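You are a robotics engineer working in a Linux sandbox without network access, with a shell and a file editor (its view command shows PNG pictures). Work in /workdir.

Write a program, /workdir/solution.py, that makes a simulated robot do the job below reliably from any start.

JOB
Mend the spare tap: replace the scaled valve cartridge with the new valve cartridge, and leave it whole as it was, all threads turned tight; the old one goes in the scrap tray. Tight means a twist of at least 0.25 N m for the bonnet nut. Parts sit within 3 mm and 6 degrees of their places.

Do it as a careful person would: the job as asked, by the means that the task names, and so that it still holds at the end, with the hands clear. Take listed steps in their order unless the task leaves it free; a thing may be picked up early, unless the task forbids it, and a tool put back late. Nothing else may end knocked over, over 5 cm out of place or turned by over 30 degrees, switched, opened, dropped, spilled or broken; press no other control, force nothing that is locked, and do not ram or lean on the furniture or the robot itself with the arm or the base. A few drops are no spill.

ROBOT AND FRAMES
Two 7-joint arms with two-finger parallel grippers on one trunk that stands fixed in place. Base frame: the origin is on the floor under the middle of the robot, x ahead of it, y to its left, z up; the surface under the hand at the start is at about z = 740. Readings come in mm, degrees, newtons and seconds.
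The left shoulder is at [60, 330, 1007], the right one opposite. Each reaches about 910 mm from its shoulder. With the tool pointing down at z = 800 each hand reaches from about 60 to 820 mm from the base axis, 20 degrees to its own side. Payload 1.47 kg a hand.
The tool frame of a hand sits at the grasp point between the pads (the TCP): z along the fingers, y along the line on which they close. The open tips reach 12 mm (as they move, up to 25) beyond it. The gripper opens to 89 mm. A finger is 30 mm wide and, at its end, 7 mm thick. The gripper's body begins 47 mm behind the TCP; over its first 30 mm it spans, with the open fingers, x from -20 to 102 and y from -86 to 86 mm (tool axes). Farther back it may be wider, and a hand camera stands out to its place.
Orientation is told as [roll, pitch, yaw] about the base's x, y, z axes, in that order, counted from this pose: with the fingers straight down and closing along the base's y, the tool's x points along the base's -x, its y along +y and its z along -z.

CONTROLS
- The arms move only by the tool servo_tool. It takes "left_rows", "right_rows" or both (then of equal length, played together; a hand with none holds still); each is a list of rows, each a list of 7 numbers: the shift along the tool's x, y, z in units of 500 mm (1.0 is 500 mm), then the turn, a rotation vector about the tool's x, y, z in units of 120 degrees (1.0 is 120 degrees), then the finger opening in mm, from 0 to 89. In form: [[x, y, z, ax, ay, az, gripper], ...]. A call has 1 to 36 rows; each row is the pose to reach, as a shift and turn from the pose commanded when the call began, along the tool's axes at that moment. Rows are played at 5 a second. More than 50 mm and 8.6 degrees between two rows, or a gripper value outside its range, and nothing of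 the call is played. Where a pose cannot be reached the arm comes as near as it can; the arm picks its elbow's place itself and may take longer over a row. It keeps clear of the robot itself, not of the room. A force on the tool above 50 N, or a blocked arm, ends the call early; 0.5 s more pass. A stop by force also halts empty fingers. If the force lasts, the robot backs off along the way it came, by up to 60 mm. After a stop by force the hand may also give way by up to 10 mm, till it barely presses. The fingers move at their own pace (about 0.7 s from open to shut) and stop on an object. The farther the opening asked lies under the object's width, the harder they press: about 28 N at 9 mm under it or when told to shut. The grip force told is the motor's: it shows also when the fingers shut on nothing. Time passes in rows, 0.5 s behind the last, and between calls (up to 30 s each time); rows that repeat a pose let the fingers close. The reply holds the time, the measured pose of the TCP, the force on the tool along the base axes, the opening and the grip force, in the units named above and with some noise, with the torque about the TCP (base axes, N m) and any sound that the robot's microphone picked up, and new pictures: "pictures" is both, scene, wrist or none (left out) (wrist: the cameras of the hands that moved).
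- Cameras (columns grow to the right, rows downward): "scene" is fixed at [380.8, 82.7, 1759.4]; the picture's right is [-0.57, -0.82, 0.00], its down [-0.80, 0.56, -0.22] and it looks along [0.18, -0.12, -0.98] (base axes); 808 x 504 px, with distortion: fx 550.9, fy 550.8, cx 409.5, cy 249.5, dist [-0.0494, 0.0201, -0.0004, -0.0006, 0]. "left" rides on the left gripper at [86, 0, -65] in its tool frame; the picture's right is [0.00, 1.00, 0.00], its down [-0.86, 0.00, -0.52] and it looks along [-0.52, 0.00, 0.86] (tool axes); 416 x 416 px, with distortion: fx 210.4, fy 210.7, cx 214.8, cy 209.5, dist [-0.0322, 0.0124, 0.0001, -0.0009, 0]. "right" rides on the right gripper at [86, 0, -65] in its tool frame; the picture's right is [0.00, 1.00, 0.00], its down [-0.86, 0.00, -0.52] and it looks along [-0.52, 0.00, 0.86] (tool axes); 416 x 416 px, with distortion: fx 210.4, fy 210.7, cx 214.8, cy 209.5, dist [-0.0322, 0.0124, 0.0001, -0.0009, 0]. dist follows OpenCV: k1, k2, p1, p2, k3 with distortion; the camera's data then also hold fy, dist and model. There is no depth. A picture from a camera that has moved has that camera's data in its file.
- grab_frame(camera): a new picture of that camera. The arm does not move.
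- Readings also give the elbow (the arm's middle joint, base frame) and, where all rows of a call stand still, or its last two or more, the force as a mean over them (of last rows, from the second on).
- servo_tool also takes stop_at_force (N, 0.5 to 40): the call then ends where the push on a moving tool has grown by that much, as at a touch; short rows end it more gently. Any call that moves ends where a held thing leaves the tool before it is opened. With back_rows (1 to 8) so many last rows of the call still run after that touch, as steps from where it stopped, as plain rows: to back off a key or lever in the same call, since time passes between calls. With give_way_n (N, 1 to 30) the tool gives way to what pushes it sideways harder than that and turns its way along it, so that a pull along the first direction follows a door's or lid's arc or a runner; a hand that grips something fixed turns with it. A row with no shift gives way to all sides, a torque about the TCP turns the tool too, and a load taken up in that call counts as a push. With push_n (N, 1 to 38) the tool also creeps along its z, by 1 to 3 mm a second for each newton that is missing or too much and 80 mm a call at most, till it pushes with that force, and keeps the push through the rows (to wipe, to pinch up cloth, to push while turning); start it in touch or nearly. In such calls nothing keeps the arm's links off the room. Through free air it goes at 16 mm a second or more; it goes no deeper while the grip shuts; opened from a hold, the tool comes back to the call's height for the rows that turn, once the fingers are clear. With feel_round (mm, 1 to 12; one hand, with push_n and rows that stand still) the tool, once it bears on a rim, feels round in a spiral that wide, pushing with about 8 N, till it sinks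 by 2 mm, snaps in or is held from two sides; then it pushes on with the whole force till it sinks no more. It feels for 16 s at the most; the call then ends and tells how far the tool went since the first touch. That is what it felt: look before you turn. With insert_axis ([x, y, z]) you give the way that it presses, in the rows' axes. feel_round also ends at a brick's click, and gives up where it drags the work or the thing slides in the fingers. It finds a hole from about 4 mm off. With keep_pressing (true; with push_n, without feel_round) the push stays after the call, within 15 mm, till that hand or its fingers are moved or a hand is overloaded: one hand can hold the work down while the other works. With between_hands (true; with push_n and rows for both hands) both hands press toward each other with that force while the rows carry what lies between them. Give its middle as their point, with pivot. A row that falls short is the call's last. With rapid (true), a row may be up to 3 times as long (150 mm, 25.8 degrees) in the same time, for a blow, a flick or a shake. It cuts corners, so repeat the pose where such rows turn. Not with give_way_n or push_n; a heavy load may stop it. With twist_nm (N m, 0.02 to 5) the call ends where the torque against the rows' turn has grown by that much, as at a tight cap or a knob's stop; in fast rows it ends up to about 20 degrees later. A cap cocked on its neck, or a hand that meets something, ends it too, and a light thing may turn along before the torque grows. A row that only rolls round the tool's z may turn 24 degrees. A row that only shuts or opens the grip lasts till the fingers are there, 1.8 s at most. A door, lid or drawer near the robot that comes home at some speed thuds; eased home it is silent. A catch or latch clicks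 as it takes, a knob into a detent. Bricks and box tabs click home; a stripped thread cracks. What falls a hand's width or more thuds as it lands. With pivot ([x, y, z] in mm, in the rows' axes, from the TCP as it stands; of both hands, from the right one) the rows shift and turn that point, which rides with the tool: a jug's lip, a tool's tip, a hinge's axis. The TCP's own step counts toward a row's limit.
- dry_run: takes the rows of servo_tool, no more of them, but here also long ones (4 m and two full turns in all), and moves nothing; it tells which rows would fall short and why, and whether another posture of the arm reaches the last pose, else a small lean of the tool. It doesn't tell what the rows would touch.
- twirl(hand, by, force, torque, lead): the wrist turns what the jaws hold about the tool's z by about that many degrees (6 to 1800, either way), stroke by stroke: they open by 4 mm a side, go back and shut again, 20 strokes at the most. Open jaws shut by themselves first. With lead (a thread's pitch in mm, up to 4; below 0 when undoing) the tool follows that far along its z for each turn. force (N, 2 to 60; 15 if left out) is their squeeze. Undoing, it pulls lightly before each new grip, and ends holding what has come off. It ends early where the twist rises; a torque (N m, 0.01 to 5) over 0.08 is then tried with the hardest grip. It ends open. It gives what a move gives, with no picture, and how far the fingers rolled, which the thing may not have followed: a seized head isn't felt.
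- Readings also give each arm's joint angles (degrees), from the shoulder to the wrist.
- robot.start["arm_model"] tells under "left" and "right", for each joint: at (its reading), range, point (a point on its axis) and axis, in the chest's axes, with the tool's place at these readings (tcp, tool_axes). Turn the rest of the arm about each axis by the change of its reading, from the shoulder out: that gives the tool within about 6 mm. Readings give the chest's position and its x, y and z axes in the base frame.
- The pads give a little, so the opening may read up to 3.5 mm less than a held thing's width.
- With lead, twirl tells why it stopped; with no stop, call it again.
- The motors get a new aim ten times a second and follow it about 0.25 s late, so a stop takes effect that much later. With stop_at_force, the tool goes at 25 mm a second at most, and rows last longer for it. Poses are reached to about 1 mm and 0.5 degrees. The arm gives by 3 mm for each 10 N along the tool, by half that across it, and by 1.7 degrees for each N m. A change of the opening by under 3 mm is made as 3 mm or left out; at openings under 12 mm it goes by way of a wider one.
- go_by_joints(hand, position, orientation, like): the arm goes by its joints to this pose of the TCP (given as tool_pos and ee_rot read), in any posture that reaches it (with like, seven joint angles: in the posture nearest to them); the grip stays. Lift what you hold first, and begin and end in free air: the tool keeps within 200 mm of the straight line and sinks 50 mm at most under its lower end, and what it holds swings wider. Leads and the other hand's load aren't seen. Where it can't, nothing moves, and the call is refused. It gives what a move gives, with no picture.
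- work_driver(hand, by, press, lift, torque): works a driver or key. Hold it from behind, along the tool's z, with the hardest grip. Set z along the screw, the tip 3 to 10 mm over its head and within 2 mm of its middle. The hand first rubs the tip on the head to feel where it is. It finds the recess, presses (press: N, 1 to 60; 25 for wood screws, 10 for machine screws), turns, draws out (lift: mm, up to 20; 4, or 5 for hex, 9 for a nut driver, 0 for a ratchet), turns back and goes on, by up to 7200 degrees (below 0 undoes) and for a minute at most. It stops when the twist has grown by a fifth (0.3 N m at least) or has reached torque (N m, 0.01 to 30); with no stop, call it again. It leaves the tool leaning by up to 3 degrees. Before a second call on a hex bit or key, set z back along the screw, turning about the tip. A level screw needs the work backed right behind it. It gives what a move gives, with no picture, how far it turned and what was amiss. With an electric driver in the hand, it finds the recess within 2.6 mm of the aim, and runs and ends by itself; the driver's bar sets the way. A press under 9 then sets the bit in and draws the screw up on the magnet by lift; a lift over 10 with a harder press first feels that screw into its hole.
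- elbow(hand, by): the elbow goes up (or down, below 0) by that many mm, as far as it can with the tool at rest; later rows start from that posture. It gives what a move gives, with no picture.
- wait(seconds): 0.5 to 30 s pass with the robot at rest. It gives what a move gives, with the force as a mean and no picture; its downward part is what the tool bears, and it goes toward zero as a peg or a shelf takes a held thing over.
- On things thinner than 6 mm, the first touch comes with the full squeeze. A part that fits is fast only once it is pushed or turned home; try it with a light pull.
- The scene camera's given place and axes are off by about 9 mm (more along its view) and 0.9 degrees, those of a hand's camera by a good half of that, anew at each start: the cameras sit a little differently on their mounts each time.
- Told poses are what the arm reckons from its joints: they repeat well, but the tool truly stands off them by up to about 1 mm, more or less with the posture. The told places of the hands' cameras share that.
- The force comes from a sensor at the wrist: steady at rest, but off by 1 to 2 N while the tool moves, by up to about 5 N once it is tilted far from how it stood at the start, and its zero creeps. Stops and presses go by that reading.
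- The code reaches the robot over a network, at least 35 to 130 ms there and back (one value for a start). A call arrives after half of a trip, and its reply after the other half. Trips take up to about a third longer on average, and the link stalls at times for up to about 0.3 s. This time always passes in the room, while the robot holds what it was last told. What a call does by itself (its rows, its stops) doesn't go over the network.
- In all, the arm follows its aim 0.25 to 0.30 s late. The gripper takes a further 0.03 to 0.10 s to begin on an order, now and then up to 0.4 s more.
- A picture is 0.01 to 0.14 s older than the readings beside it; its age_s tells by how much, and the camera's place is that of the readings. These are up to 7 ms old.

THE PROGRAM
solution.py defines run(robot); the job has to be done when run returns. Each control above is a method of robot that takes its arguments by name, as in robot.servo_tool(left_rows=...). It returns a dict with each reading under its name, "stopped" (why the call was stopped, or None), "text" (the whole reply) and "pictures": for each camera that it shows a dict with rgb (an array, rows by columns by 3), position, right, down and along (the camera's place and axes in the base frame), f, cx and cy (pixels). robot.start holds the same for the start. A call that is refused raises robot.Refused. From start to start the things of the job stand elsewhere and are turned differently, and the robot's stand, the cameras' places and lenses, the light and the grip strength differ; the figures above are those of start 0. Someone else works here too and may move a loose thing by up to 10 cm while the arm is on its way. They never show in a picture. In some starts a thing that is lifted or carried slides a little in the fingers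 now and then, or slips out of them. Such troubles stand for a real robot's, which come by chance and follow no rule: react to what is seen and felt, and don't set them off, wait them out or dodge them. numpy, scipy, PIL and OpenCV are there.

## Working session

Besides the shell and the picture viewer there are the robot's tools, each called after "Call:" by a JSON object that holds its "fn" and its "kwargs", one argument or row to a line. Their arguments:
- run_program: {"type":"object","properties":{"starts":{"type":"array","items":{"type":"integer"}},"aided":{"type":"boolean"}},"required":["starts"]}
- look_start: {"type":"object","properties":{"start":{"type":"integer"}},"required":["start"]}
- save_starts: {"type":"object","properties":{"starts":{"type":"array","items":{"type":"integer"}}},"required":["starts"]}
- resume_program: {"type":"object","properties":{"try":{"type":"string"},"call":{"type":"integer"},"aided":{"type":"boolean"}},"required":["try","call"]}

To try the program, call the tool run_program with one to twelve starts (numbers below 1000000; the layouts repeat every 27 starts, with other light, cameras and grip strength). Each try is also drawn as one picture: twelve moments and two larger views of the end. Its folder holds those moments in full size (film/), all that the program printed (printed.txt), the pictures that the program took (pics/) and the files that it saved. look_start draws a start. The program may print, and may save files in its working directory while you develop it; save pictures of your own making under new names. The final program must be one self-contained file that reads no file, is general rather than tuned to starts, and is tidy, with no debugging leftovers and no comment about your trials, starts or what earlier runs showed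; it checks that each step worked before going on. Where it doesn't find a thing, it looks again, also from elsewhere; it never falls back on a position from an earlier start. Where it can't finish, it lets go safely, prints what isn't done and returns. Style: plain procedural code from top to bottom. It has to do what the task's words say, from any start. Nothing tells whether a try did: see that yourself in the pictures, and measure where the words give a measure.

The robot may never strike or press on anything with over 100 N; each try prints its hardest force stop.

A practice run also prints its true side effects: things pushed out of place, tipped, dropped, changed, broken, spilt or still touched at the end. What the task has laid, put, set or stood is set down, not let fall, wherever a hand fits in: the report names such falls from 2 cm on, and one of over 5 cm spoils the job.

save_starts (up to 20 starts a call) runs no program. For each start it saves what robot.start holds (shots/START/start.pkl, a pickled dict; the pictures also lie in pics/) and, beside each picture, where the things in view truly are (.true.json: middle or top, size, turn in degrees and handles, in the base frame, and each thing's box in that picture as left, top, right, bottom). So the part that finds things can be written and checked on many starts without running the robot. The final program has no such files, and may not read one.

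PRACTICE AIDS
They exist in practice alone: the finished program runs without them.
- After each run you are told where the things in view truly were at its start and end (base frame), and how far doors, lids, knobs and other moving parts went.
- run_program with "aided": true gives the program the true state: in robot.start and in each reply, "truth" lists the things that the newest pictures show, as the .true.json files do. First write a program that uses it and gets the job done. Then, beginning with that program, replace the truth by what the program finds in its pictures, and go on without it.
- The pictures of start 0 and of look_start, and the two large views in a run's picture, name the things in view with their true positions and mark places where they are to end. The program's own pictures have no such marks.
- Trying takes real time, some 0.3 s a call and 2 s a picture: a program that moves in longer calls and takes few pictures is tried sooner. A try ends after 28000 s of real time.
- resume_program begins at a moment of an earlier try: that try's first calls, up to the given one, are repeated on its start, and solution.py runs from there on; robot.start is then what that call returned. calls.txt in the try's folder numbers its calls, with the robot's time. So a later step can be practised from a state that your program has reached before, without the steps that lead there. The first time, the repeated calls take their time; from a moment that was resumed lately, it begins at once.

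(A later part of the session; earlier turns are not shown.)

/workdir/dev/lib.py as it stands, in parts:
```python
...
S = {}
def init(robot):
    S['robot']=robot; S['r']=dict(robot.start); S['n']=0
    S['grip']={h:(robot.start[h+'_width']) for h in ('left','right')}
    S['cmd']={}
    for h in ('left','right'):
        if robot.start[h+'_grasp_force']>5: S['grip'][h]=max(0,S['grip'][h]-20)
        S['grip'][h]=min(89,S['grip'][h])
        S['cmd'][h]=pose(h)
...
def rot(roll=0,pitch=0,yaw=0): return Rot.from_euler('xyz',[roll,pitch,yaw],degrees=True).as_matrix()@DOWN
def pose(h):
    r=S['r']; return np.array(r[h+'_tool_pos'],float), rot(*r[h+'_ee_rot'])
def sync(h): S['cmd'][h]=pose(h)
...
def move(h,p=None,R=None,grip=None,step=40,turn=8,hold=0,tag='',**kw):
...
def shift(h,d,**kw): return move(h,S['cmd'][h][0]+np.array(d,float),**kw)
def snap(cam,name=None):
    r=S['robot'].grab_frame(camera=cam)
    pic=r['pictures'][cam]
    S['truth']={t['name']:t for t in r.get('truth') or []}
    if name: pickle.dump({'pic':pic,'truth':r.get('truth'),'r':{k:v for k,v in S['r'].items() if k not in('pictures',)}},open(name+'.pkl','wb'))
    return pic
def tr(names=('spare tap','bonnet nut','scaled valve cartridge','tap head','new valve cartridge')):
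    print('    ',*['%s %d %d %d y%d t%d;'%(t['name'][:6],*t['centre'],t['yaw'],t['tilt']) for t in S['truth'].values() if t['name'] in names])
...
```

Call:
{"fn": "resume_program", "kwargs": {
  "try": "009_start0",
  "call": 175,
  "aided": true
}}

```text
start 0: the program ran to its end; ended at 349 s after 83 calls; force stops 0; side effects: st nut is still touched; picture: runs/010_start0/film.png
truly, at the start (base frame, mm): spare tap middle [472.0, -13.0, 845.0], turned -128.0 degrees; new valve cartridge middle [593.0, -256.0, 772.0], turned 80.0 degrees; tap head middle [486.0, 15.0, 827.0], turned -128.0 degrees; scrap top [670.0, 215.0, 744.0], turned -70.0 degrees; spares tray middle [617.0, -291.0, 746.0], turned -100.0 degrees
truly, at the end (base frame, mm): spare tap middle [467.0, -12.0, 845.0], turned -126.0 degrees; new valve cartridge middle [479.0, 17.0, 820.0], turned 85.0 degrees; bonnet nut middle [479.0, 16.0, 822.0], turned -119.0 degrees; tap head middle [660.0, -349.0, 773.0], turned -129.0 degrees; scaled valve cartridge middle [399.0, 130.0, 768.0], turned -126.0 degrees; scrap top [670.0, 215.0, 744.0], turned -70.0 degrees; scrap tray middle [670.0, 215.0, 755.0], turned -70.0 degrees; spares tray middle [617.0, -291.0, 746.0], turned -100.0 degrees; tap leaflet middle [886.0, -45.0, 873.0], turned -90.0 degrees; red tea towel middle [636.0, 426.0, 762.0], its own corners [[676.0, 408.0, 741.0], [731.0, 338.0, 784.0], [576.0, 401.0, 741.0], [636.0, 543.0, 741.0]], 21% lying open
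6.4 836.4 | 0.0 0.1 -87.8 | e -0.3 0.4 -0.2 | F 0.5 0.2 0.3 | M -0.02 0.07 0.0 | w 50.0 0.1 
 r t313 480.3 16.5 836.6 | 0.4 -0.2 -87.9 | e 0.3 0.5 0.0 | F -0.3 -0.8 1.8 | M 0.02 -0.06 0.01 | w 39.2 28.1 
turn r t318 481.1 16.0 836.3 | 0.2 0.1 -167.9 | e 1.1 0.0 1.7 | F 0.7 -2.5 5.0 | M 0.09 0.19 -0.03 | w 39.2 27.8 
     spare  467 -12 845 y-126 t0; bonnet 479 16 823 y153 t0;
 r t319 479.6 16.8 835.9 | 0.3 0.1 -167.9 | e -0.4 0.8 -0.4 | F 0.0 -0.1 0.1 | M 0.01 -0.01 0.0 | w 50.0 0.2 
 r t320 479.3 16.4 835.9 | 0.1 -0.1 -88.0 | e -0.7 0.4 -0.4 | F -0.1 -0.3 0.2 | M 0.05 -0.02 0.01 | w 50.0 0.0 
 r t322 480.3 16.3 836.4 | 0.3 0.0 -88.0 | e 0.3 0.3 0.1 | F 4.8 1.5 0.1 | M 0.08 -0.09 -0.03 | w 40.0 27.7 
turn r t326 481.1 16.0 835.9 | 0.2 0.4 -167.8 | e 1.1 0.0 1.5 | F 2.5 -1.3 2.1 | M -0.06 0.07 0.04 | w 40.0 27.7 
     spare  467 -12 845 y-126 t0; bonnet 479 16 822 y73 t0;
 r t327 479.5 16.8 836.3 | 0.2 0.3 -167.8 | e -0.5 0.8 0.2 | F 0.1 -0.1 0.5 | M 0.02 0.01 0.0 | w 50.4 0.0 
 r t329 479.9 17.0 836.3 | 0.2 -0.3 -88.0 | e -0.1 1.0 0.2 | F 0.0 -0.6 0.1 | M 0.09 0.0 0.01 | w 50.4 0.0 
 r t330 480.4 16.3 836.2 | 0.4 -0.3 -88.1 | e 0.4 0.3 0.1 | F 1.3 -1.1 1.1 | M -0.09 0.18 0.03 | w 39.2 28.5 
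turn r t335 480.8 16.1 836.0 | 0.1 0.1 -167.9 | e 0.8 0.1 1.8 | F 1.3 -2.4 4.7 | M -0.01 0.06 0.05 | w 39.2 28.6 
     spare  467 -12 845 y-126 t0; bonnet 479 16 822 y-7 t0;
 r t336 479.8 16.8 835.7 | 0.1 0.1 -167.9 | e -0.2 0.8 -0.2 | F 0.2 -0.3 0.3 | M 0.04 0.03 0.0 | w 49.7 0.0 
 r t337 479.3 17.1 836.1 | 0.4 -0.2 -87.9 | e -0.7 1.1 0.2 | F 0.3 -1.0 -0.1 | M 0.13 0.04 0.01 | w 49.7 0.1 
 r t338 480.3 16.7 836.4 | 0.4 -0.2 -87.9 | e 0.3 0.7 0.5 | F 3.7 0.1 0.3 | M 0.03 0.26 -0.02 | w 39.6 28.0 
turn r t343 481.2 16.0 836.4 | 0.2 0.2 -167.9 | e 1.2 0.0 2.0 | F 3.6 -0.4 3.0 | M 0.02 -0.1 0.04 | w 39.2 27.7 
     spare  467 -12 845 y-126 t0; bonnet 479 16 822 y-87 t0;
 r t344 479.2 16.4 836.2 | 0.2 0.2 -167.9 | e -0.8 0.4 0.1 | F 0.0 -0.3 0.3 | M 0.04 0.0 0.01 | w 50.0 0.1 
 r t346 479.3 17.3 836.3 | 0.3 -0.1 -87.7 | e -0.7 1.3 0.2 | F 0.3 0.2 0.2 | M -0.03 0.05 0.01 | w 50.0 0.1 
 r t347 480.4 16.9 836.7 | 0.3 -0.1 -87.8 | e 0.4 0.9 0.6 | F 2.8 0.3 0.3 | M 0.1 -0.31 -0.02 | w 40.0 27.8 
turn r t349 480.8 16.8 836.6 | 0.3 0.1 -120.2 | e 0.8 0.8 1.9 | F 1.3 0.3 0.6 | M -0.14 -0.19 -0.12 | w 40.0 28.1 stopped in row 10 (right hand): the torque grew by the amount asked; the commanded pose is now the measured one
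     spare  467 -12 845 y-126 t0; bonnet 479 16 822 y-119 t0;
```

```bash
cd /workdir; R=$(ls -d runs/* | tail -1); sed -n '12,17p' $R/printed.txt | cut -c1-150; grep -E "^turn|bonn" $R/printed.txt | cut -c1-140 | sed -n '4,18p'
cat > dev/e9.py <<'EOF'
def run(robot):
    init(robot)
    h='right'
    move(h,grip=50)
    move(h,[480,16,832],rot(0,0,-110))
    move(h,grip=0)
    for k in range(14):
        r=move(h,None,rot(0,0,-110-(k+1)*1.5),hold=1)
        if r['right_moment'][2]>0.45: break
    snap(h); tr(('bonnet nut','spare tap'))
    move(h,grip=70)
    R=rot(0,0,-128)
    move(h,[480,16,1020],R)
    move(h,[660,-349,1020],R)
    move(h,[660,-349,840],R); snap(h,'d0')
    move(h,[660,-349,784],R,hold=1)
    move(h,grip=15)
    move(h,[660,-349,1020],R)
    move(h,[480,16,1020],R)
    R=rot(0,0,-150)
    move(h,[479.5,16,895],R,hold=2); snap(h,'d1'); tr()
    r=move(h,[479.5,16,830],R,stop_at_force=3); snap(h); tr()
    for k in range(12): 
        r=shift(h,[0,0,-2],hold=1)
        if r['right_contact_force'][2]>26: break
    snap(h,'d2'); tr()
EOF
cat dev/lib.py dev/e9.py > solution.py; tail -1 $R/calls.txt
```

```text
     spare  467 -12 845 y-126 t0; new va 480 16 820 y85 t0; bonnet 479 16 867 y-127 t0; tap he 660 -349 773 y-129 t0; scaled 399 130 768 y-126 t0;
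 r t236 480.6 15.2 837.7 | 0.0 0.2 -88.0 | e 0.6 -0.8 12.7 | F 0.9 -0.4 0.0 | M 0.04 0.06 0.01 | w 39.6 27.3 stopped in row 2 (right hand): the force 
     spare  467 -12 845 y-126 t0; new va 480 17 820 y85 t0; bonnet 479 16 826 y-127 t0; tap he 660 -349 773 y-129 t0; scaled 399 130 768 y-126 t0;
 r t237 480.6 15.2 837.7 | 0.0 0.2 -88.0 | e 0.0 0.0 2.0 | F -0.2 -1.0 2.5 | M 0.04 0.05 0.01 | w 39.6 28.7 
turn r t242 480.1 15.6 837.4 | -0.1 0.1 -168.2 | e 0.1 -0.4 1.7 | F 1.4 -2.5 2.2 | M 0.27 -0.18 0.04 | w 39.6 27.2 
     spare  467 -12 845 y-126 t0; bonnet 479 16 826 y153 t0;
turn r t242 480.1 15.6 837.4 | -0.1 0.1 -168.2 | e 0.1 -0.4 1.7 | F 1.4 -2.5 2.2 | M 0.27 -0.18 0.04 | w 39.6 27.2 
     spare  467 -12 845 y-126 t0; bonnet 479 16 826 y153 t0;
turn r t250 481.0 16.0 837.6 | 0.2 0.0 -168.1 | e 1.0 0.0 1.8 | F 1.6 -1.9 4.4 | M 0.01 0.04 0.04 | w 40.0 27.7 
     spare  467 -12 845 y-126 t0; bonnet 479 16 825 y73 t0;
turn r t259 481.8 16.0 837.5 | 0.2 0.2 -167.9 | e 1.8 0.0 1.8 | F 4.7 0.6 2.3 | M -0.01 -0.1 0.05 | w 39.2 27.8 
     spare  467 -12 845 y-126 t0; bonnet 479 16 825 y-6 t0;
turn r t267 481.1 16.3 837.4 | 0.2 0.3 -168.1 | e 1.1 0.3 1.7 | F 1.3 -2.3 3.4 | M 0.22 -0.1 0.03 | w 39.6 27.6 
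     spare  467 -12 845 y-126 t0; bonnet 479 16 825 y-87 t0;
turn r t276 481.1 15.8 837.3 | 0.2 0.4 -168.1 | e 1.1 -0.2 1.6 | F 5.0 -0.4 0.6 | M 0.23 -0.05 0.04 | w 40.0 27.5 
     spare  467 -12 845 y-126 t0; bonnet 479 16 824 y-167 t0;
turn r t284 481.2 15.7 837.1 | 0.1 0.5 -168.1 | e 1.2 -0.3 2.0 | F 3.5 -0.1 2.2 | M -0.01 -0.01 0.05 | w 39.2 28.3 
     spare  467 -12 845 y-126 t0; bonnet 479 16 824 y114 t0;
turn r t293 480.8 15.8 836.7 | 0.0 0.1 -168.2 | e 0.8 -0.2 1.7 | F 1.5 -2.4 4.6 | M 0.03 0.05 0.05 | w 39.6 28.0 
     spare  467 -12 845 y-126 t0; bonnet 479 16 824 y33 t0;
turn r t301 481.4 16.1 836.8 | 0.2 0.6 -168.0 | e 1.4 0.1 1.7 | F 3.1 -0.7 3.1 | M -0.02 0.05 0.03 | w 40.0 27.7 
258 349.4 s grab_frame
```

Call:
{"fn": "resume_program", "kwargs": {
  "try": "010_start0",
  "call": 258,
  "aided": true
}}

```text
start 0: the program ran to its end; ended at 386 s after 31 calls; force stops 0; side effects: st nut is still touched; picture: runs/011_start0/film.png
truly, at the start (base frame, mm): spare tap middle [472.0, -13.0, 845.0], turned -128.0 degrees; new valve cartridge middle [593.0, -256.0, 772.0], turned 80.0 degrees; tap head middle [486.0, 15.0, 827.0], turned -128.0 degrees; scrap top [670.0, 215.0, 744.0], turned -70.0 degrees; spares tray middle [617.0, -291.0, 746.0], turned -100.0 degrees
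truly, at the end (base frame, mm): spare tap middle [467.0, -12.0, 845.0], turned -126.0 degrees; new valve cartridge middle [480.0, 17.0, 820.0], turned 85.0 degrees; bonnet nut middle [479.0, 16.0, 822.0], turned -132.0 degrees; tap head middle [665.0, -294.0, 773.0], turned -130.0 degrees; scaled valve cartridge middle [399.0, 130.0, 768.0], turned -126.0 degrees; scrap top [670.0, 215.0, 744.0], turned -70.0 degrees; scrap tray middle [670.0, 215.0, 755.0], turned -70.0 degrees; spares tray middle [617.0, -291.0, 746.0], turned -100.0 degrees; tap leaflet middle [886.0, -45.0, 873.0], turned -90.0 degrees; red tea towel middle [636.0, 426.0, 762.0], its own corners [[676.0, 408.0, 741.0], [731.0, 338.0, 784.0], [576.0, 401.0, 741.0], [636.0, 543.0, 741.0]], 21% lying open
 t360 480.2 15.7 831.8 | 0.1 0.0 -118.6 | e 0.2 -0.3 -0.2 | F 0.5 -0.6 0.1 | M 0.08 0.08 0.0 | w 69.8 0.0 
 r t362 479.9 15.6 1019.9 | 0.3 -0.2 -127.5 | e -0.1 -0.4 -0.1 | F 0.4 -0.7 -0.1 | M 0.1 0.05 0.0 | w 69.8 0.0 
 r t366 663.0 -346.6 1021.3 | 0.0 0.0 -127.5 | e 3.0 2.4 1.3 | F 0.4 -0.2 0.5 | M 0.03 0.06 0.0 | w 69.8 0.0 
 r t367 662.3 -348.1 840.2 | -0.1 0.0 -127.5 | e 2.3 0.9 0.2 | F 0.2 -0.1 0.2 | M 0.01 0.02 0.0 | w 69.8 0.2 
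 r t369 662.4 -348.4 784.6 | -0.1 0.0 -127.5 | e 2.4 0.6 0.6 | F 0.0 -0.2 0.4 | M 0.03 -0.01 0.0 | w 69.8 0.0 
 r t370 662.4 -348.4 784.5 | -0.1 0.0 -127.5 | e 2.4 0.6 0.5 | F 0.0 -0.1 0.4 | M 0.01 0.0 0.0 | w 14.4 0.1 
 r t372 662.6 -348.0 1020.8 | 0.0 0.0 -127.5 | e 2.6 1.0 0.8 | F -0.1 -0.4 -0.1 | M 0.05 -0.02 0.01 | w 14.4 0.1 
 r t375 479.6 16.2 1019.5 | 0.0 0.0 -127.5 | e -0.4 0.2 -0.5 | F 0.2 -0.5 0.1 | M 0.06 0.02 0.0 | w 14.4 0.0 
 r t377 479.1 15.5 895.1 | -0.1 -0.1 -149.6 | e -0.4 -0.5 0.1 | F 0.1 -0.2 0.4 | M 0.03 0.01 0.01 | w 14.4 0.1 
     spare  467 -12 845 y-126 t0; new va 480 16 820 y85 t0; bonnet 479 16 822 y-132 t0; tap he 665 -294 773 y-130 t0; scaled 399 130 768 y-126 t0;
 r t379 479.9 15.5 861.7 | 0.0 -0.2 -149.6 | e 0.4 -0.5 31.7 | F 0.0 -0.2 1.2 | M 0.01 -0.02 0.0 | w 14.4 0.0 stopped in row 2 (right hand): the force on the tool changed by as much as was asked; the commanded pose now lies on the row's line, as far along as the tool got
     spare  467 -12 845 y-126 t0; new va 480 16 820 y85 t0; bonnet 479 16 822 y-132 t0; tap he 665 -294 773 y-130 t0; scaled 399 130 768 y-126 t0;
 r t380 479.8 15.6 861.7 | 0.0 0.0 -149.7 | e -0.1 0.1 2.0 | F -0.1 -1.6 4.4 | M -0.02 -0.04 0.0 | w 14.8 0.2 
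 r t381 479.8 15.5 861.7 | 0.0 0.0 -149.6 | e -0.1 0.0 4.0 | F -3.1 -2.5 8.6 | M -0.07 -0.01 -0.03 | w 14.4 0.1 
 r t382 479.8 15.6 861.7 | 0.0 0.0 -149.7 | e -0.1 0.1 6.0 | F -3.6 -3.7 12.1 | M -0.12 -0.01 -0.02 | w 14.8 0.1 
 r t383 479.8 15.5 861.7 | -0.1 0.0 -149.7 | e -0.1 0.0 8.0 | F -6.8 -4.6 16.3 | M -0.14 0.02 -0.04 | w 14.8 0.2 
 r t384 479.8 15.6 861.6 | 0.0 0.0 -149.7 | e -0.1 0.1 9.9 | F -7.1 -6.0 19.8 | M -0.2 0.05 -0.02 | w 14.8 0.5 
 r t385 479.9 15.4 861.6 | -0.1 0.0 -149.7 | e 0.0 -0.1 11.9 | F -10.3 -7.0 24.1 | M -0.19 0.1 -0.04 | w 14.8 0.6 
 r t386 479.9 15.5 861.6 | -0.1 0.1 -149.7 | e 0.0 0.0 13.9 | F -10.6 -8.2 27.6 | M -0.24 0.13 0.0 | w 14.8 0.5 
     spare  467 -12 845 y-126 t0; new va 480 17 820 y85 t0; bonnet 479 16 822 y-132 t0; tap he 665 -294 773 y-130 t0; scaled 399 130 768 y-126 t0;
```

```bash
cd /workdir; sleep 8; R=$(ls -d runs/* | tail -1); cut -c1-150 $R/printed.txt | head -30
```

```text
 r t350 480.9 16.4 834.7 | 0.2 0.2 -130.3 | e 0.0 0.0 0.0 | F 0.2 -0.2 0.1 | M 0.02 0.03 0.01 | w 50.4 0.0 
 r t352 479.9 16.1 831.5 | -0.1 0.0 -109.3 | e -0.1 0.1 -0.5 | F 0.0 -0.3 0.2 | M 0.03 -0.01 0.01 | w 50.4 0.0 
 r t353 480.6 15.6 831.8 | -0.1 0.0 -109.9 | e 0.6 -0.4 -0.2 | F 0.2 -2.0 1.5 | M 0.04 0.03 0.06 | w 38.9 28.3 
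 r t354 480.5 15.4 831.8 | 0.0 0.0 -110.7 | e 0.5 -0.6 -0.2 | F -0.6 -2.2 2.0 | M 0.05 0.09 0.25 | w 38.9 27.7 
 r t355 480.5 15.4 831.8 | 0.0 0.0 -112.1 | e 0.5 -0.6 -0.2 | F 2.6 -1.3 0.4 | M 0.0 -0.35 0.2 | w 38.9 27.9 
 r t356 480.5 15.6 831.8 | 0.2 0.0 -113.5 | e 0.5 -0.4 -0.2 | F 2.3 -2.1 0.7 | M 0.08 0.22 0.22 | w 38.5 28.3 
 r t357 480.6 15.7 831.8 | 0.2 0.0 -115.1 | e 0.6 -0.3 -0.2 | F 2.0 -0.2 0.3 | M 0.07 -0.15 0.29 | w 38.5 28.4 
 r t358 480.6 15.8 831.8 | 0.2 0.0 -116.5 | e 0.6 -0.2 -0.2 | F 0.6 -0.8 0.5 | M 0.21 0.07 0.36 | w 38.9 27.9 
 r t359 480.6 15.8 831.8 | 0.2 0.1 -117.8 | e 0.6 -0.2 -0.2 | F 2.6 1.3 0.0 | M 0.15 -0.06 0.48 | w 38.9 28.3 
     spare  467 -12 845 y-126 t0; bonnet 479 16 822 y-132 t0;
 r t360 480.2 15.7 831.8 | 0.1 0.0 -118.6 | e 0.2 -0.3 -0.2 | F 0.5 -0.6 0.1 | M 0.08 0.08 0.0 | w 69.8 0.0 
 r t362 479.9 15.6 1019.9 | 0.3 -0.2 -127.5 | e -0.1 -0.4 -0.1 | F 0.4 -0.7 -0.1 | M 0.1 0.05 0.0 | w 69.8 0.0 
 r t366 663.0 -346.6 1021.3 | 0.0 0.0 -127.5 | e 3.0 2.4 1.3 | F 0.4 -0.2 0.5 | M 0.03 0.06 0.0 | w 69.8 0.0 
 r t367 662.3 -348.1 840.2 | -0.1 0.0 -127.5 | e 2.3 0.9 0.2 | F 0.2 -0.1 0.2 | M 0.01 0.02 0.0 | w 69.8 0.2 
 r t369 662.4 -348.4 784.6 | -0.1 0.0 -127.5 | e 2.4 0.6 0.6 | F 0.0 -0.2 0.4 | M 0.03 -0.01 0.0 | w 69.8 0.0 
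 r t370 662.4 -348.4 784.5 | -0.1 0.0 -127.5 | e 2.4 0.6 0.5 | F 0.0 -0.1 0.4 | M 0.01 0.0 0.0 | w 14.4 0.1 
 r t372 662.6 -348.0 1020.8 | 0.0 0.0 -127.5 | e 2.6 1.0 0.8 | F -0.1 -0.4 -0.1 | M 0.05 -0.02 0.01 | w 14.4 0.1 
 r t375 479.6 16.2 1019.5 | 0.0 0.0 -127.5 | e -0.4 0.2 -0.5 | F 0.2 -0.5 0.1 | M 0.06 0.02 0.0 | w 14.4 0.0 
 r t377 479.1 15.5 895.1 | -0.1 -0.1 -149.6 | e -0.4 -0.5 0.1 | F 0.1 -0.2 0.4 | M 0.03 0.01 0.01 | w 14.4 0.1 
     spare  467 -12 845 y-126 t0; new va 480 16 820 y85 t0; bonnet 479 16 822 y-132 t0; tap he 665 -294 773 y-130 t0; scaled 399 130 768 y-126 t0;
 r t379 479.9 15.5 861.7 | 0.0 -0.2 -149.6 | e 0.4 -0.5 31.7 | F 0.0 -0.2 1.2 | M 0.01 -0.02 0.0 | w 14.4 0.0 stopped in row 2 (right hand): the force
     spare  467 -12 845 y-126 t0; new va 480 16 820 y85 t0; bonnet 479 16 822 y-132 t0; tap he 665 -294 773 y-130 t0; scaled 399 130 768 y-126 t0;
 r t380 479.8 15.6 861.7 | 0.0 0.0 -149.7 | e -0.1 0.1 2.0 | F -0.1 -1.6 4.4 | M -0.02 -0.04 0.0 | w 14.8 0.2 
 r t381 479.8 15.5 861.7 | 0.0 0.0 -149.6 | e -0.1 0.0 4.0 | F -3.1 -2.5 8.6 | M -0.07 -0.01 -0.03 | w 14.4 0.1 
 r t382 479.8 15.6 861.7 | 0.0 0.0 -149.7 | e -0.1 0.1 6.0 | F -3.6 -3.7 12.1 | M -0.12 -0.01 -0.02 | w 14.8 0.1 
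 r t383 479.8 15.5 861.7 | -0.1 0.0 -149.7 | e -0.1 0.0 8.0 | F -6.8 -4.6 16.3 | M -0.14 0.02 -0.04 | w 14.8 0.2 
 r t384 479.8 15.6 861.6 | 0.0 0.0 -149.7 | e -0.1 0.1 9.9 | F -7.1 -6.0 19.8 | M -0.2 0.05 -0.02 | w 14.8 0.5 
 r t385 479.9 15.4 861.6 | -0.1 0.0 -149.7 | e 0.0 -0.1 11.9 | F -10.3 -7.0 24.1 | M -0.19 0.1 -0.04 | w 14.8 0.6 
 r t386 479.9 15.5 861.6 | -0.1 0.1 -149.7 | e 0.0 0.0 13.9 | F -10.6 -8.2 27.6 | M -0.24 0.13 0.0 | w 14.8 0.5 
     spare  467 -12 845 y-126 t0; new va 480 17 820 y85 t0; bonnet 479 16 822 y-132 t0; tap he 665 -294 773 y-130 t0; scaled 399 130 768 y-126 t0;
```

```bash
cd /workdir; cat > dev/e10.py <<'EOF'
def run(robot):
    init(robot)
    h='right'
    R=rot(0,0,-128)
    move(h,[665,-294,900],R); sync(h)
    move(h,[665,-294,840],R); snap(h,'d0')
    move(h,[665,-294,784],R,hold=1)
    move(h,grip=15)
    move(h,[665,-294,1020],R)
    move(h,[480,16,1020],R); sync(h)
    R=rot(0,0,-150)
    move(h,[479.5,16,895],R,hold=2); snap(h,'d1'); tr()
    r=move(h,[479.5,16,830],R,stop_at_force=3); snap(h); tr()
    for k in range(12): 
        r=shift(h,[0,0,-2],hold=1)
        if r['right_contact_force'][2]>26: break
    snap(h,'d2'); tr()
EOF
cat dev/lib.py dev/e10.py > solution.py; sed -n '270,276p' runs/011_start0/calls.txt
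```

```text
270 362.0 s servo_tool
271 365.6 s servo_tool
272 367.2 s servo_tool
273 367.2 s grab_frame
274 369.2 s servo_tool
275 370.4 s servo_tool
276 372.1 s servo_tool
```

Call:
{"fn": "resume_program", "kwargs": {
  "try": "011_start0",
  "call": 272,
  "aided": true
}}

```text
start 0: the program ran to its end; ended at 394 s after 24 calls; force stops 0; side effects: st head is still touched; picture: runs/012_start0/film.png
truly, at the start (base frame, mm): spare tap middle [472.0, -13.0, 845.0], turned -128.0 degrees; new valve cartridge middle [593.0, -256.0, 772.0], turned 80.0 degrees; tap head middle [486.0, 15.0, 827.0], turned -128.0 degrees; scrap top [670.0, 215.0, 744.0], turned -70.0 degrees; spares tray middle [617.0, -291.0, 746.0], turned -100.0 degrees
truly, at the end (base frame, mm): spare tap middle [467.0, -12.0, 845.0], turned -126.0 degrees; bonnet nut middle [479.0, 16.0, 822.0], turned -132.0 degrees; tap head middle [478.0, 15.0, 842.0], turned -155.0 degrees; scaled valve cartridge middle [399.0, 130.0, 768.0], turned -126.0 degrees; scrap top [670.0, 215.0, 744.0], turned -70.0 degrees; scrap tray middle [670.0, 215.0, 755.0], turned -70.0 degrees; spares tray middle [617.0, -291.0, 746.0], turned -100.0 degrees; tap leaflet middle [886.0, -45.0, 873.0], turned -90.0 degrees; red tea towel middle [636.0, 426.0, 762.0], its own corners [[676.0, 408.0, 741.0], [731.0, 338.0, 784.0], [576.0, 401.0, 741.0], [636.0, 543.0, 741.0]], 21% lying open
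3.6 783.8 | -0.1 0.2 -128.4 | e -0.2 0.4 -0.2 | F 0.0 -0.3 0.2 | M 0.04 0.0 0.0 | w 69.8 0.0 
 r t373 664.7 -293.4 783.9 | -0.1 0.2 -128.4 | e -0.3 0.6 -0.1 | F 0.0 -0.4 0.3 | M 0.06 0.01 0.01 | w 50.8 28.1 
 r t375 663.9 -293.8 1019.9 | -0.1 0.1 -128.4 | e -1.1 0.2 -0.1 | F 0.1 -0.5 -0.4 | M 0.07 0.0 0.0 | w 50.8 28.0 
 r t378 480.8 16.3 1020.3 | 0.0 0.2 -128.2 | e 0.8 0.3 0.3 | F 0.4 -0.2 0.3 | M 0.03 0.05 0.0 | w 50.8 28.3 
 r t380 479.8 15.4 894.7 | 0.1 -0.2 -149.9 | e 0.3 -0.6 -0.3 | F 0.0 -0.5 -0.2 | M 0.07 0.0 0.01 | w 50.8 28.3 
     spare  467 -12 845 y-126 t0; bonnet 479 16 822 y-132 t0; tap he 477 15 884 y-155 t1; scaled 399 130 768 y-126 t0;
 r t382 480.5 15.7 876.7 | 0.1 -0.2 -149.9 | e 1.0 -0.3 46.7 | F 0.4 -0.2 -0.1 | M 0.07 0.02 0.0 | w 50.8 27.7 stopped in row 1 (right hand): the force on the tool changed by as much as was asked; the commanded pose now lies on the row's line, as far along as the tool got
     spare  467 -12 845 y-126 t0; bonnet 479 16 822 y-132 t0; tap he 478 15 866 y-155 t1; scaled 399 130 768 y-126 t0;
 r t383 480.0 15.6 876.6 | 0.1 0.1 -149.9 | e -0.5 -0.1 1.9 | F 1.0 -0.3 2.6 | M 0.06 0.0 0.0 | w 50.8 27.5 
 r t384 480.5 15.9 876.5 | 0.0 0.1 -149.8 | e 0.0 0.2 3.8 | F -2.0 -1.7 7.0 | M 0.05 -0.01 0.01 | w 50.8 27.1 
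 r t385 480.5 15.9 876.5 | 0.0 0.3 -149.9 | e 0.0 0.2 5.8 | F -1.9 -2.3 9.9 | M 0.07 -0.05 0.0 | w 50.8 27.3 
 r t386 480.4 15.9 876.3 | -0.1 0.3 -149.9 | e -0.1 0.2 7.6 | F -3.7 -3.6 13.6 | M 0.08 -0.05 0.01 | w 50.8 27.9 
 r t387 480.0 15.9 875.9 | 0.0 0.3 -149.9 | e -0.5 0.2 9.2 | F -4.7 -4.2 14.9 | M 0.02 -0.04 0.01 | w 50.8 28.0 
 r t388 480.3 15.9 864.3 | 0.2 0.0 -149.8 | e -0.2 0.2 -0.4 | F 3.4 1.3 -0.5 | M 0.11 -0.03 0.01 | w 50.8 28.1 
 r t389 480.3 15.9 863.8 | 0.2 0.1 -149.8 | e -0.2 0.2 1.1 | F 3.2 0.5 1.1 | M 0.08 -0.04 0.01 | w 50.8 27.9 
 r t390 480.3 15.9 861.0 | 0.2 0.1 -149.8 | e -0.2 0.2 0.3 | F 2.9 1.4 0.8 | M 0.05 -0.15 0.02 | w 50.8 28.0 
 r t391 480.3 16.0 859.8 | 0.2 0.1 -149.8 | e -0.2 0.3 1.1 | F 3.1 1.3 0.7 | M 0.06 -0.11 0.01 | w 50.8 27.6 
 r t392 480.4 15.9 857.6 | 0.1 0.1 -149.8 | e -0.1 0.2 0.9 | F 3.0 1.5 1.0 | M 0.05 -0.11 0.01 | w 50.8 27.7 
 r t393 480.6 15.7 855.6 | 0.1 0.0 -149.8 | e 0.1 0.0 0.9 | F 3.0 1.7 1.3 | M 0.03 -0.08 0.02 | w 50.8 28.2 
 r t394 480.6 15.9 853.4 | 0.1 0.0 -149.9 | e 0.1 0.2 0.7 | F 2.6 1.4 1.5 | M 0.06 -0.12 0.01 | w 50.8 28.1 
     spare  467 -12 845 y-126 t0; bonnet 479 16 822 y-132 t0; tap he 478 15 842 y-155 t1; scaled 399 130 768 y-126 t0;
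```

```bash
cd /workdir; cat > dev/e11.py <<'EOF'
def run(robot):
    init(robot)
    h='right'
    for k in range(25): 
        r=shift(h,[0,0,-1.5],hold=1)
        if r['right_contact_force'][2]>30: break
    snap(h,'d2'); tr()
    S['cmd'][h]=(pose(h)[0],S['cmd'][h][1]*1) if 0 else S['cmd'][h]
    shift(h,[0,0,float(pose(h)[0][2]-S['cmd'][h][0][2])],hold=1)
    for k in range(10): 
        r=shift(h,[0,0,1.5],hold=1)
    snap(h); tr()
EOF
cat dev/lib.py dev/e11.py > solution.py; tail -1 runs/012_start0/calls.txt
```

```text
296 393.9 s grab_frame
```

Call:
{"fn": "resume_program", "kwargs": {
  "try": "012_start0",
  "call": 296,
  "aided": true
}}

```text
start 0: the program ran to its end; ended at 429 s after 38 calls; force stops 0; side effects: st head is still touched; picture: runs/013_start0/film.png
truly, at the start (base frame, mm): spare tap middle [472.0, -13.0, 845.0], turned -128.0 degrees; new valve cartridge middle [593.0, -256.0, 772.0], turned 80.0 degrees; tap head middle [486.0, 15.0, 827.0], turned -128.0 degrees; scrap top [670.0, 215.0, 744.0], turned -70.0 degrees; spares tray middle [617.0, -291.0, 746.0], turned -100.0 degrees
truly, at the end (base frame, mm): spare tap middle [460.0, -14.0, 845.0], turned -123.0 degrees; new valve cartridge middle [471.0, 16.0, 820.0], turned 87.0 degrees; bonnet nut middle [471.0, 15.0, 822.0], turned -130.0 degrees; tap head middle [473.0, 15.0, 840.0], turned -153.0 degrees; scaled valve cartridge middle [399.0, 130.0, 768.0], turned -126.0 degrees; scrap top [670.0, 215.0, 744.0], turned -70.0 degrees; scrap tray middle [670.0, 215.0, 755.0], turned -70.0 degrees; spares tray middle [617.0, -291.0, 746.0], turned -100.0 degrees; tap leaflet middle [886.0, -45.0, 873.0], turned -90.0 degrees; red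 tea towel middle [636.0, 426.0, 762.0], its own corners [[676.0, 408.0, 741.0], [731.0, 338.0, 784.0], [576.0, 401.0, 741.0], [636.0, 543.0, 741.0]], 21% lying open
4.7 | F -6.8 -7.9 25.9 | M -0.1 0.15 0.0 | w 50.8 27.8 
 r t411 482.2 16.8 832.6 | 0.1 0.5 -150.1 | e 2.6 0.5 11.8 | F -2.5 -5.7 20.9 | M -0.06 0.08 0.05 | w 50.8 27.9 
 r t412 482.2 16.8 832.6 | 0.1 0.5 -150.1 | e 2.6 0.5 13.3 | F -4.0 -6.1 23.3 | M -0.1 0.09 0.04 | w 50.8 28.2 
 r t413 483.0 17.1 829.7 | 0.1 0.6 -150.1 | e 3.4 0.8 11.9 | F -1.5 -4.8 21.2 | M -0.05 0.11 0.07 | w 50.8 27.2 
 r t414 483.0 17.1 829.7 | 0.1 0.6 -150.1 | e 3.4 0.8 13.4 | F -0.5 -5.0 22.2 | M -0.05 0.12 0.09 | w 50.8 27.9 
 r t415 483.2 17.1 827.5 | 0.1 0.7 -150.1 | e 3.6 0.8 12.7 | F -0.5 -4.3 21.6 | M -0.09 0.02 0.07 | w 50.8 27.9 
 r t416 483.2 17.1 827.5 | 0.2 0.7 -150.1 | e 3.6 0.8 14.2 | F -2.2 -5.5 23.9 | M -0.09 -0.01 0.08 | w 50.8 27.8 
 r t417 483.2 17.4 824.7 | 0.1 0.7 -150.1 | e 3.6 1.1 12.9 | F -0.8 -4.5 21.9 | M -0.09 0.07 0.08 | w 50.8 28.1 
 r t418 483.2 17.4 824.6 | 0.1 0.7 -150.1 | e 3.6 1.1 14.3 | F -2.2 -5.3 24.3 | M -0.13 0.07 0.08 | w 50.8 29.1 
     spare  467 -12 845 y-126 t0; new va 480 17 820 y85 t0; bonnet 479 16 822 y-132 t0; tap he 479 16 827 y-153 t0; scaled 399 130 768 y-126 t0;
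 r t419 483.2 17.4 824.7 | 0.2 0.7 -150.1 | e 3.6 1.1 0.1 | F 10.3 3.0 -3.2 | M 0.17 -0.13 0.05 | w 50.8 27.8 
 r t420 483.2 17.4 824.7 | 0.2 0.7 -150.1 | e 3.6 1.1 -1.4 | F 11.3 3.7 -5.4 | M 0.2 -0.14 0.04 | w 50.8 28.1 
 r t421 482.7 17.3 824.6 | 0.2 0.7 -150.0 | e 3.1 1.0 -3.0 | F 11.7 4.3 -8.7 | M 0.27 -0.19 0.09 | w 50.8 28.0 
 r t422 481.6 17.4 824.7 | 0.2 0.5 -149.9 | e 2.0 1.1 -4.4 | F 10.3 5.0 -10.0 | M 0.23 -0.19 0.1 | w 50.8 27.4 
 r t423 480.0 17.3 824.6 | 0.2 0.4 -149.9 | e 0.4 1.0 -6.0 | F 9.6 4.3 -12.5 | M 0.27 -0.15 0.1 | w 50.8 27.5 
 r t424 479.6 17.3 824.6 | 0.2 0.3 -149.8 | e 0.0 1.0 -7.5 | F 8.9 4.9 -13.6 | M 0.26 -0.16 0.1 | w 50.8 27.7 
 r t425 477.0 17.0 824.7 | 0.2 0.0 -149.8 | e -2.6 0.7 -8.9 | F 6.5 4.5 -15.8 | M 0.24 -0.17 0.09 | w 50.8 28.0 
 r t426 476.8 17.0 824.7 | 0.1 0.0 -149.8 | e -2.8 0.7 -10.4 | F 5.9 4.5 -17.3 | M 0.28 -0.21 0.09 | w 50.8 27.9 
 r t426 475.2 16.7 824.7 | 0.1 -0.3 -149.8 | e -4.4 0.4 -11.9 | F 3.6 4.1 -19.6 | M 0.23 -0.18 0.09 | w 50.8 27.6 
 r t428 477.0 17.2 837.3 | 0.1 -0.1 -150.0 | e -2.6 0.9 -0.8 | F -3.8 -0.8 -0.6 | M 0.07 -0.05 0.01 | w 50.8 27.9 heard: pop
 r t428 477.1 17.1 837.7 | 0.2 -0.1 -150.1 | e -2.5 0.8 -1.9 | F -3.7 -0.6 -1.6 | M 0.04 -0.07 0.01 | w 50.8 28.1 
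     spare  460 -14 845 y-123 t0; new va 471 16 820 y87 t0; bonnet 471 15 822 y-130 t0; tap he 473 15 840 y-153 t0; scaled 399 130 768 y-126 t0;
```

```bash
cd /workdir; sleep 8; R=$(ls -d runs/* | tail -1); cut -c1-150 $R/printed.txt | head -22
```

```text
 r t394 479.6 16.6 847.2 | 0.3 0.2 -150.2 | e 0.0 0.3 0.9 | F 2.3 -1.2 1.0 | M 0.06 -0.08 0.01 | w 50.8 27.7 
 r t395 479.8 16.6 845.9 | 0.3 0.2 -150.2 | e 0.2 0.3 1.1 | F 2.6 -1.6 2.4 | M 0.05 -0.04 0.0 | w 50.8 27.0 
 r t396 479.8 16.6 845.9 | 0.2 0.2 -150.2 | e 0.2 0.3 2.6 | F -0.3 -2.4 5.3 | M 0.04 -0.06 -0.02 | w 50.8 27.8 
 r t397 479.8 16.8 845.8 | 0.2 0.3 -150.2 | e 0.2 0.5 4.0 | F -2.0 -3.4 9.1 | M 0.04 -0.08 -0.04 | w 50.8 27.8 
 r t398 479.8 16.8 845.8 | 0.3 0.4 -150.2 | e 0.2 0.5 5.5 | F -1.3 -2.7 10.2 | M 0.05 -0.12 -0.03 | w 50.8 28.0 
 r t399 479.8 16.9 845.7 | 0.4 0.4 -150.2 | e 0.2 0.6 6.9 | F -2.1 -2.8 12.7 | M -0.02 -0.13 -0.01 | w 50.8 28.3 
 r t400 479.9 17.0 845.6 | 0.5 0.3 -150.3 | e 0.3 0.7 8.3 | F -3.7 -3.3 15.9 | M -0.27 -0.05 -0.1 | w 50.8 28.0 
 r t401 480.1 17.1 845.5 | 0.4 0.3 -150.3 | e 0.5 0.8 9.7 | F -5.7 -4.7 19.7 | M -0.21 -0.05 -0.12 | w 50.8 27.4 
 r t402 480.2 17.2 845.3 | 0.4 0.4 -150.4 | e 0.6 0.9 11.0 | F -6.0 -4.5 21.1 | M -0.27 -0.07 -0.14 | w 50.8 27.8 
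 r t403 481.3 16.2 837.1 | 0.0 0.1 -150.3 | e 1.7 -0.1 4.3 | F 2.7 -2.2 6.3 | M 0.13 0.13 -0.03 | w 50.8 27.9 heard: snap
 r t404 481.3 16.2 837.0 | 0.0 0.1 -150.3 | e 1.7 -0.1 5.7 | F 0.9 -3.1 10.2 | M 0.05 0.14 -0.01 | w 50.8 27.6 
 r t405 481.3 16.2 837.0 | 0.0 0.2 -150.3 | e 1.7 -0.1 7.2 | F -0.1 -3.8 12.2 | M 0.06 0.14 -0.01 | w 50.8 28.3 
 r t406 481.3 16.2 837.0 | 0.0 0.2 -150.3 | e 1.7 -0.1 8.7 | F -0.9 -4.4 14.1 | M 0.01 0.15 0.0 | w 50.8 27.3 
 r t407 481.4 16.1 837.0 | -0.1 0.2 -150.3 | e 1.8 -0.2 10.2 | F -2.6 -5.5 18.0 | M 0.0 0.16 0.0 | w 50.8 27.3 
 r t408 481.4 16.1 837.0 | 0.0 0.2 -150.3 | e 1.8 -0.2 11.7 | F -3.7 -6.2 20.1 | M -0.03 0.17 -0.01 | w 50.8 28.1 
 r t409 481.4 16.1 837.0 | 0.0 0.2 -150.3 | e 1.8 -0.2 13.2 | F -5.6 -7.3 24.0 | M -0.07 0.18 0.0 | w 50.8 27.9 
 r t410 481.4 16.1 837.0 | 0.0 0.3 -150.3 | e 1.8 -0.2 14.7 | F -6.8 -7.9 25.9 | M -0.1 0.15 0.0 | w 50.8 27.8 
 r t411 482.2 16.8 832.6 | 0.1 0.5 -150.1 | e 2.6 0.5 11.8 | F -2.5 -5.7 20.9 | M -0.06 0.08 0.05 | w 50.8 27.9 
 r t412 482.2 16.8 832.6 | 0.1 0.5 -150.1 | e 2.6 0.5 13.3 | F -4.0 -6.1 23.3 | M -0.1 0.09 0.04 | w 50.8 28.2 
 r t413 483.0 17.1 829.7 | 0.1 0.6 -150.1 | e 3.4 0.8 11.9 | F -1.5 -4.8 21.2 | M -0.05 0.11 0.07 | w 50.8 27.2 
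 r t414 483.0 17.1 829.7 | 0.1 0.6 -150.1 | e 3.4 0.8 13.4 | F -0.5 -5.0 22.2 | M -0.05 0.12 0.09 | w 50.8 27.9 
 r t415 483.2 17.1 827.5 | 0.1 0.7 -150.1 | e 3.6 0.8 12.7 | F -0.5 -4.3 21.6 | M -0.09 0.02 0.07 | w 50.8 27.9 
```

```bash
cd /workdir; cat > dev/e12.py <<'EOF'
def run(robot):
    init(robot)
    move('right',[520,-120,1000],rot(0,0,-90),grip=60)
    # left camera looks along -Y
    a=np.array([0,-1,0.]); 
    Rl=rot(0,-58.7,-80)
    for yaw in (-60,):
        R=rot(0,59,120)
        move('left',[400,300,1100],rot(0,0,120))
        R=rot(0,90+0,120)
        R=rot(0,85,110)
        move('left',[520,170,1130],R)
        snap('left','g0')
    move('right',None,rot(0,0,-160)); snap('left','g1')
    move('right',None,rot(0,0,-70)); snap('left','g2')
    print(S['truth'].get('tap leaflet'))
EOF
cat dev/lib.py dev/e12.py > solution.py
```

```text
(no output)
```

Call:
{"fn": "run_program", "kwargs": {
  "starts": [0],
  "aided": true
}}

```text
start 0: the program ran to its end; ended at 15 s after 8 calls; force stops 0; side effects: none; picture: runs/014_start0/film.png
truly, at the start (base frame, mm): spare tap middle [472.0, -13.0, 845.0], turned -128.0 degrees; new valve cartridge middle [593.0, -256.0, 772.0], turned 80.0 degrees; tap head middle [486.0, 15.0, 827.0], turned -128.0 degrees; scrap top [670.0, 215.0, 744.0], turned -70.0 degrees; spares tray middle [617.0, -291.0, 746.0], turned -100.0 degrees
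truly, at the end (base frame, mm): spare tap middle [472.0, -13.0, 845.0], turned -128.0 degrees; new valve cartridge middle [593.0, -256.0, 772.0], turned 80.0 degrees; tap head middle [486.0, 15.0, 827.0], turned -128.0 degrees; scrap top [670.0, 215.0, 744.0], turned -70.0 degrees; spares tray middle [617.0, -291.0, 746.0], turned -100.0 degrees; tap leaflet middle [886.0, -45.0, 873.0], turned -90.0 degrees; scrap tray middle [670.0, 215.0, 755.0], turned -70.0 degrees
 r t3 519.9 -120.2 1000.1 | -0.1 0.0 -90.2 | e -0.1 -0.2 0.1 | F 0.6 -0.8 0.3 | M 0.1 0.08 0.0 | w 60.1 0.0 
 l t7 400.3 300.3 1100.4 | 0.2 0.2 120.0 | e 0.3 0.3 0.4 | F -0.1 -0.2 0.2 | M 0.05 -0.03 0.01 | w 88.9 0.0 
 l t9 520.4 170.1 1129.3 | 0.4 84.9 110.5 | e 0.4 0.1 -0.7 | F 1.6 1.2 -1.1 | M -0.1 -0.11 -0.29 | w 88.9 0.0 
 r t12 519.4 -119.7 1000.1 | -0.2 0.1 -159.9 | e -0.6 0.3 0.1 | F 0.1 -0.1 -0.2 | M 0.01 0.01 0.0 | w 60.1 0.0 
 r t15 520.0 -120.2 999.7 | -0.1 -0.1 -69.9 | e 0.0 -0.2 -0.3 | F 0.4 0.0 -0.4 | M -0.02 0.05 0.0 | w 60.1 0.0 
{'name': 'tap leaflet', 'centre': [886.0, -45.0, 873.0], 'size': [420.0, 193.0, 265.0], 'yaw': -90.0, 'tilt': 0, 'foot_top_z': [740.0, 1005.0]}
```

```bash
cd /workdir; cat > dev/cam.py <<'EOF'
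import numpy as np, cv2, pickle
def project(pic,P):
    P=np.asarray(P,float)-pic['position']
    x=P@pic['right']; y=P@pic['down']; z=P@pic['along']
    x=x/z;y=y/z;k1,k2,p1,p2,k3=pic['dist'];r2=x*x+y*y;f=1+r2*(k1+r2*(k2+r2*k3))
    return np.stack([(x*f+2*p1*x*y+p2*(r2+2*x*x))*pic['f']+pic['cx'],(y*f+p1*(r2+2*y*y)+2*p2*x*y)*pic['fy']+pic['cy']],-1)
def ortho(pic,o,u,v,us,vs):
    U,V=np.meshgrid(us,vs)
    P=np.array(o)+U[...,None]*np.array(u)+V[...,None]*np.array(v)
    q=project(pic,P).astype(np.float32)
    return cv2.remap(np.ascontiguousarray(pic['rgb'][...,::-1]),q[...,0],q[...,1],cv2.INTER_CUBIC)
def grid(im,us,vs,st=20):
    im=im.copy()
    for i,u in enumerate(us):
        if abs(u%st)<1e-6: cv2.line(im,(i,0),(i,im.shape[0]),(0,0,255) if u==0 else (0,200,255),1); cv2.putText(im,'%d'%u,(i+2,12),0,0.35,(255,0,0),1)
    for i,v in enumerate(vs):
        if abs(v%st)<1e-6: cv2.line(im,(0,i),(im.shape[1],i),(0,0,255) if v==0 else (0,200,255),1); cv2.putText(im,'%d'%v,(2,i-2),0,0.35,(255,0,0),1)
    return im
def load(f): return pickle.load(open(f,'rb'))
EOF
python3 -c "
import sys; sys.path.insert(0,'dev')
from cam import *
ims=[]
for f in ('g1','g2'):
    d=load(f'runs/014_start0/{f}.pkl'); p=d['pic']
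    c=np.array(d['r']['right_tool_pos']); a=c-p['position']; a[2]=0; a/=np.linalg.norm(a); u=np.cross(a,[0,0,1])
    print(np.degrees(np.arctan2(a[1],a[0])))
    us=np.arange(-140,140,.5); vs=np.arange(240,-40,-.5)
    im=ortho(p,c,u,[0,0,1],us,vs); ims.append(cv2.addWeighted(im,.7,grid(im,us,vs),.3,0))
cv2.imwrite('view/m.png',np.hstack(ims))
"
```

```text
-86.69140096370487
-86.59633047517944
```

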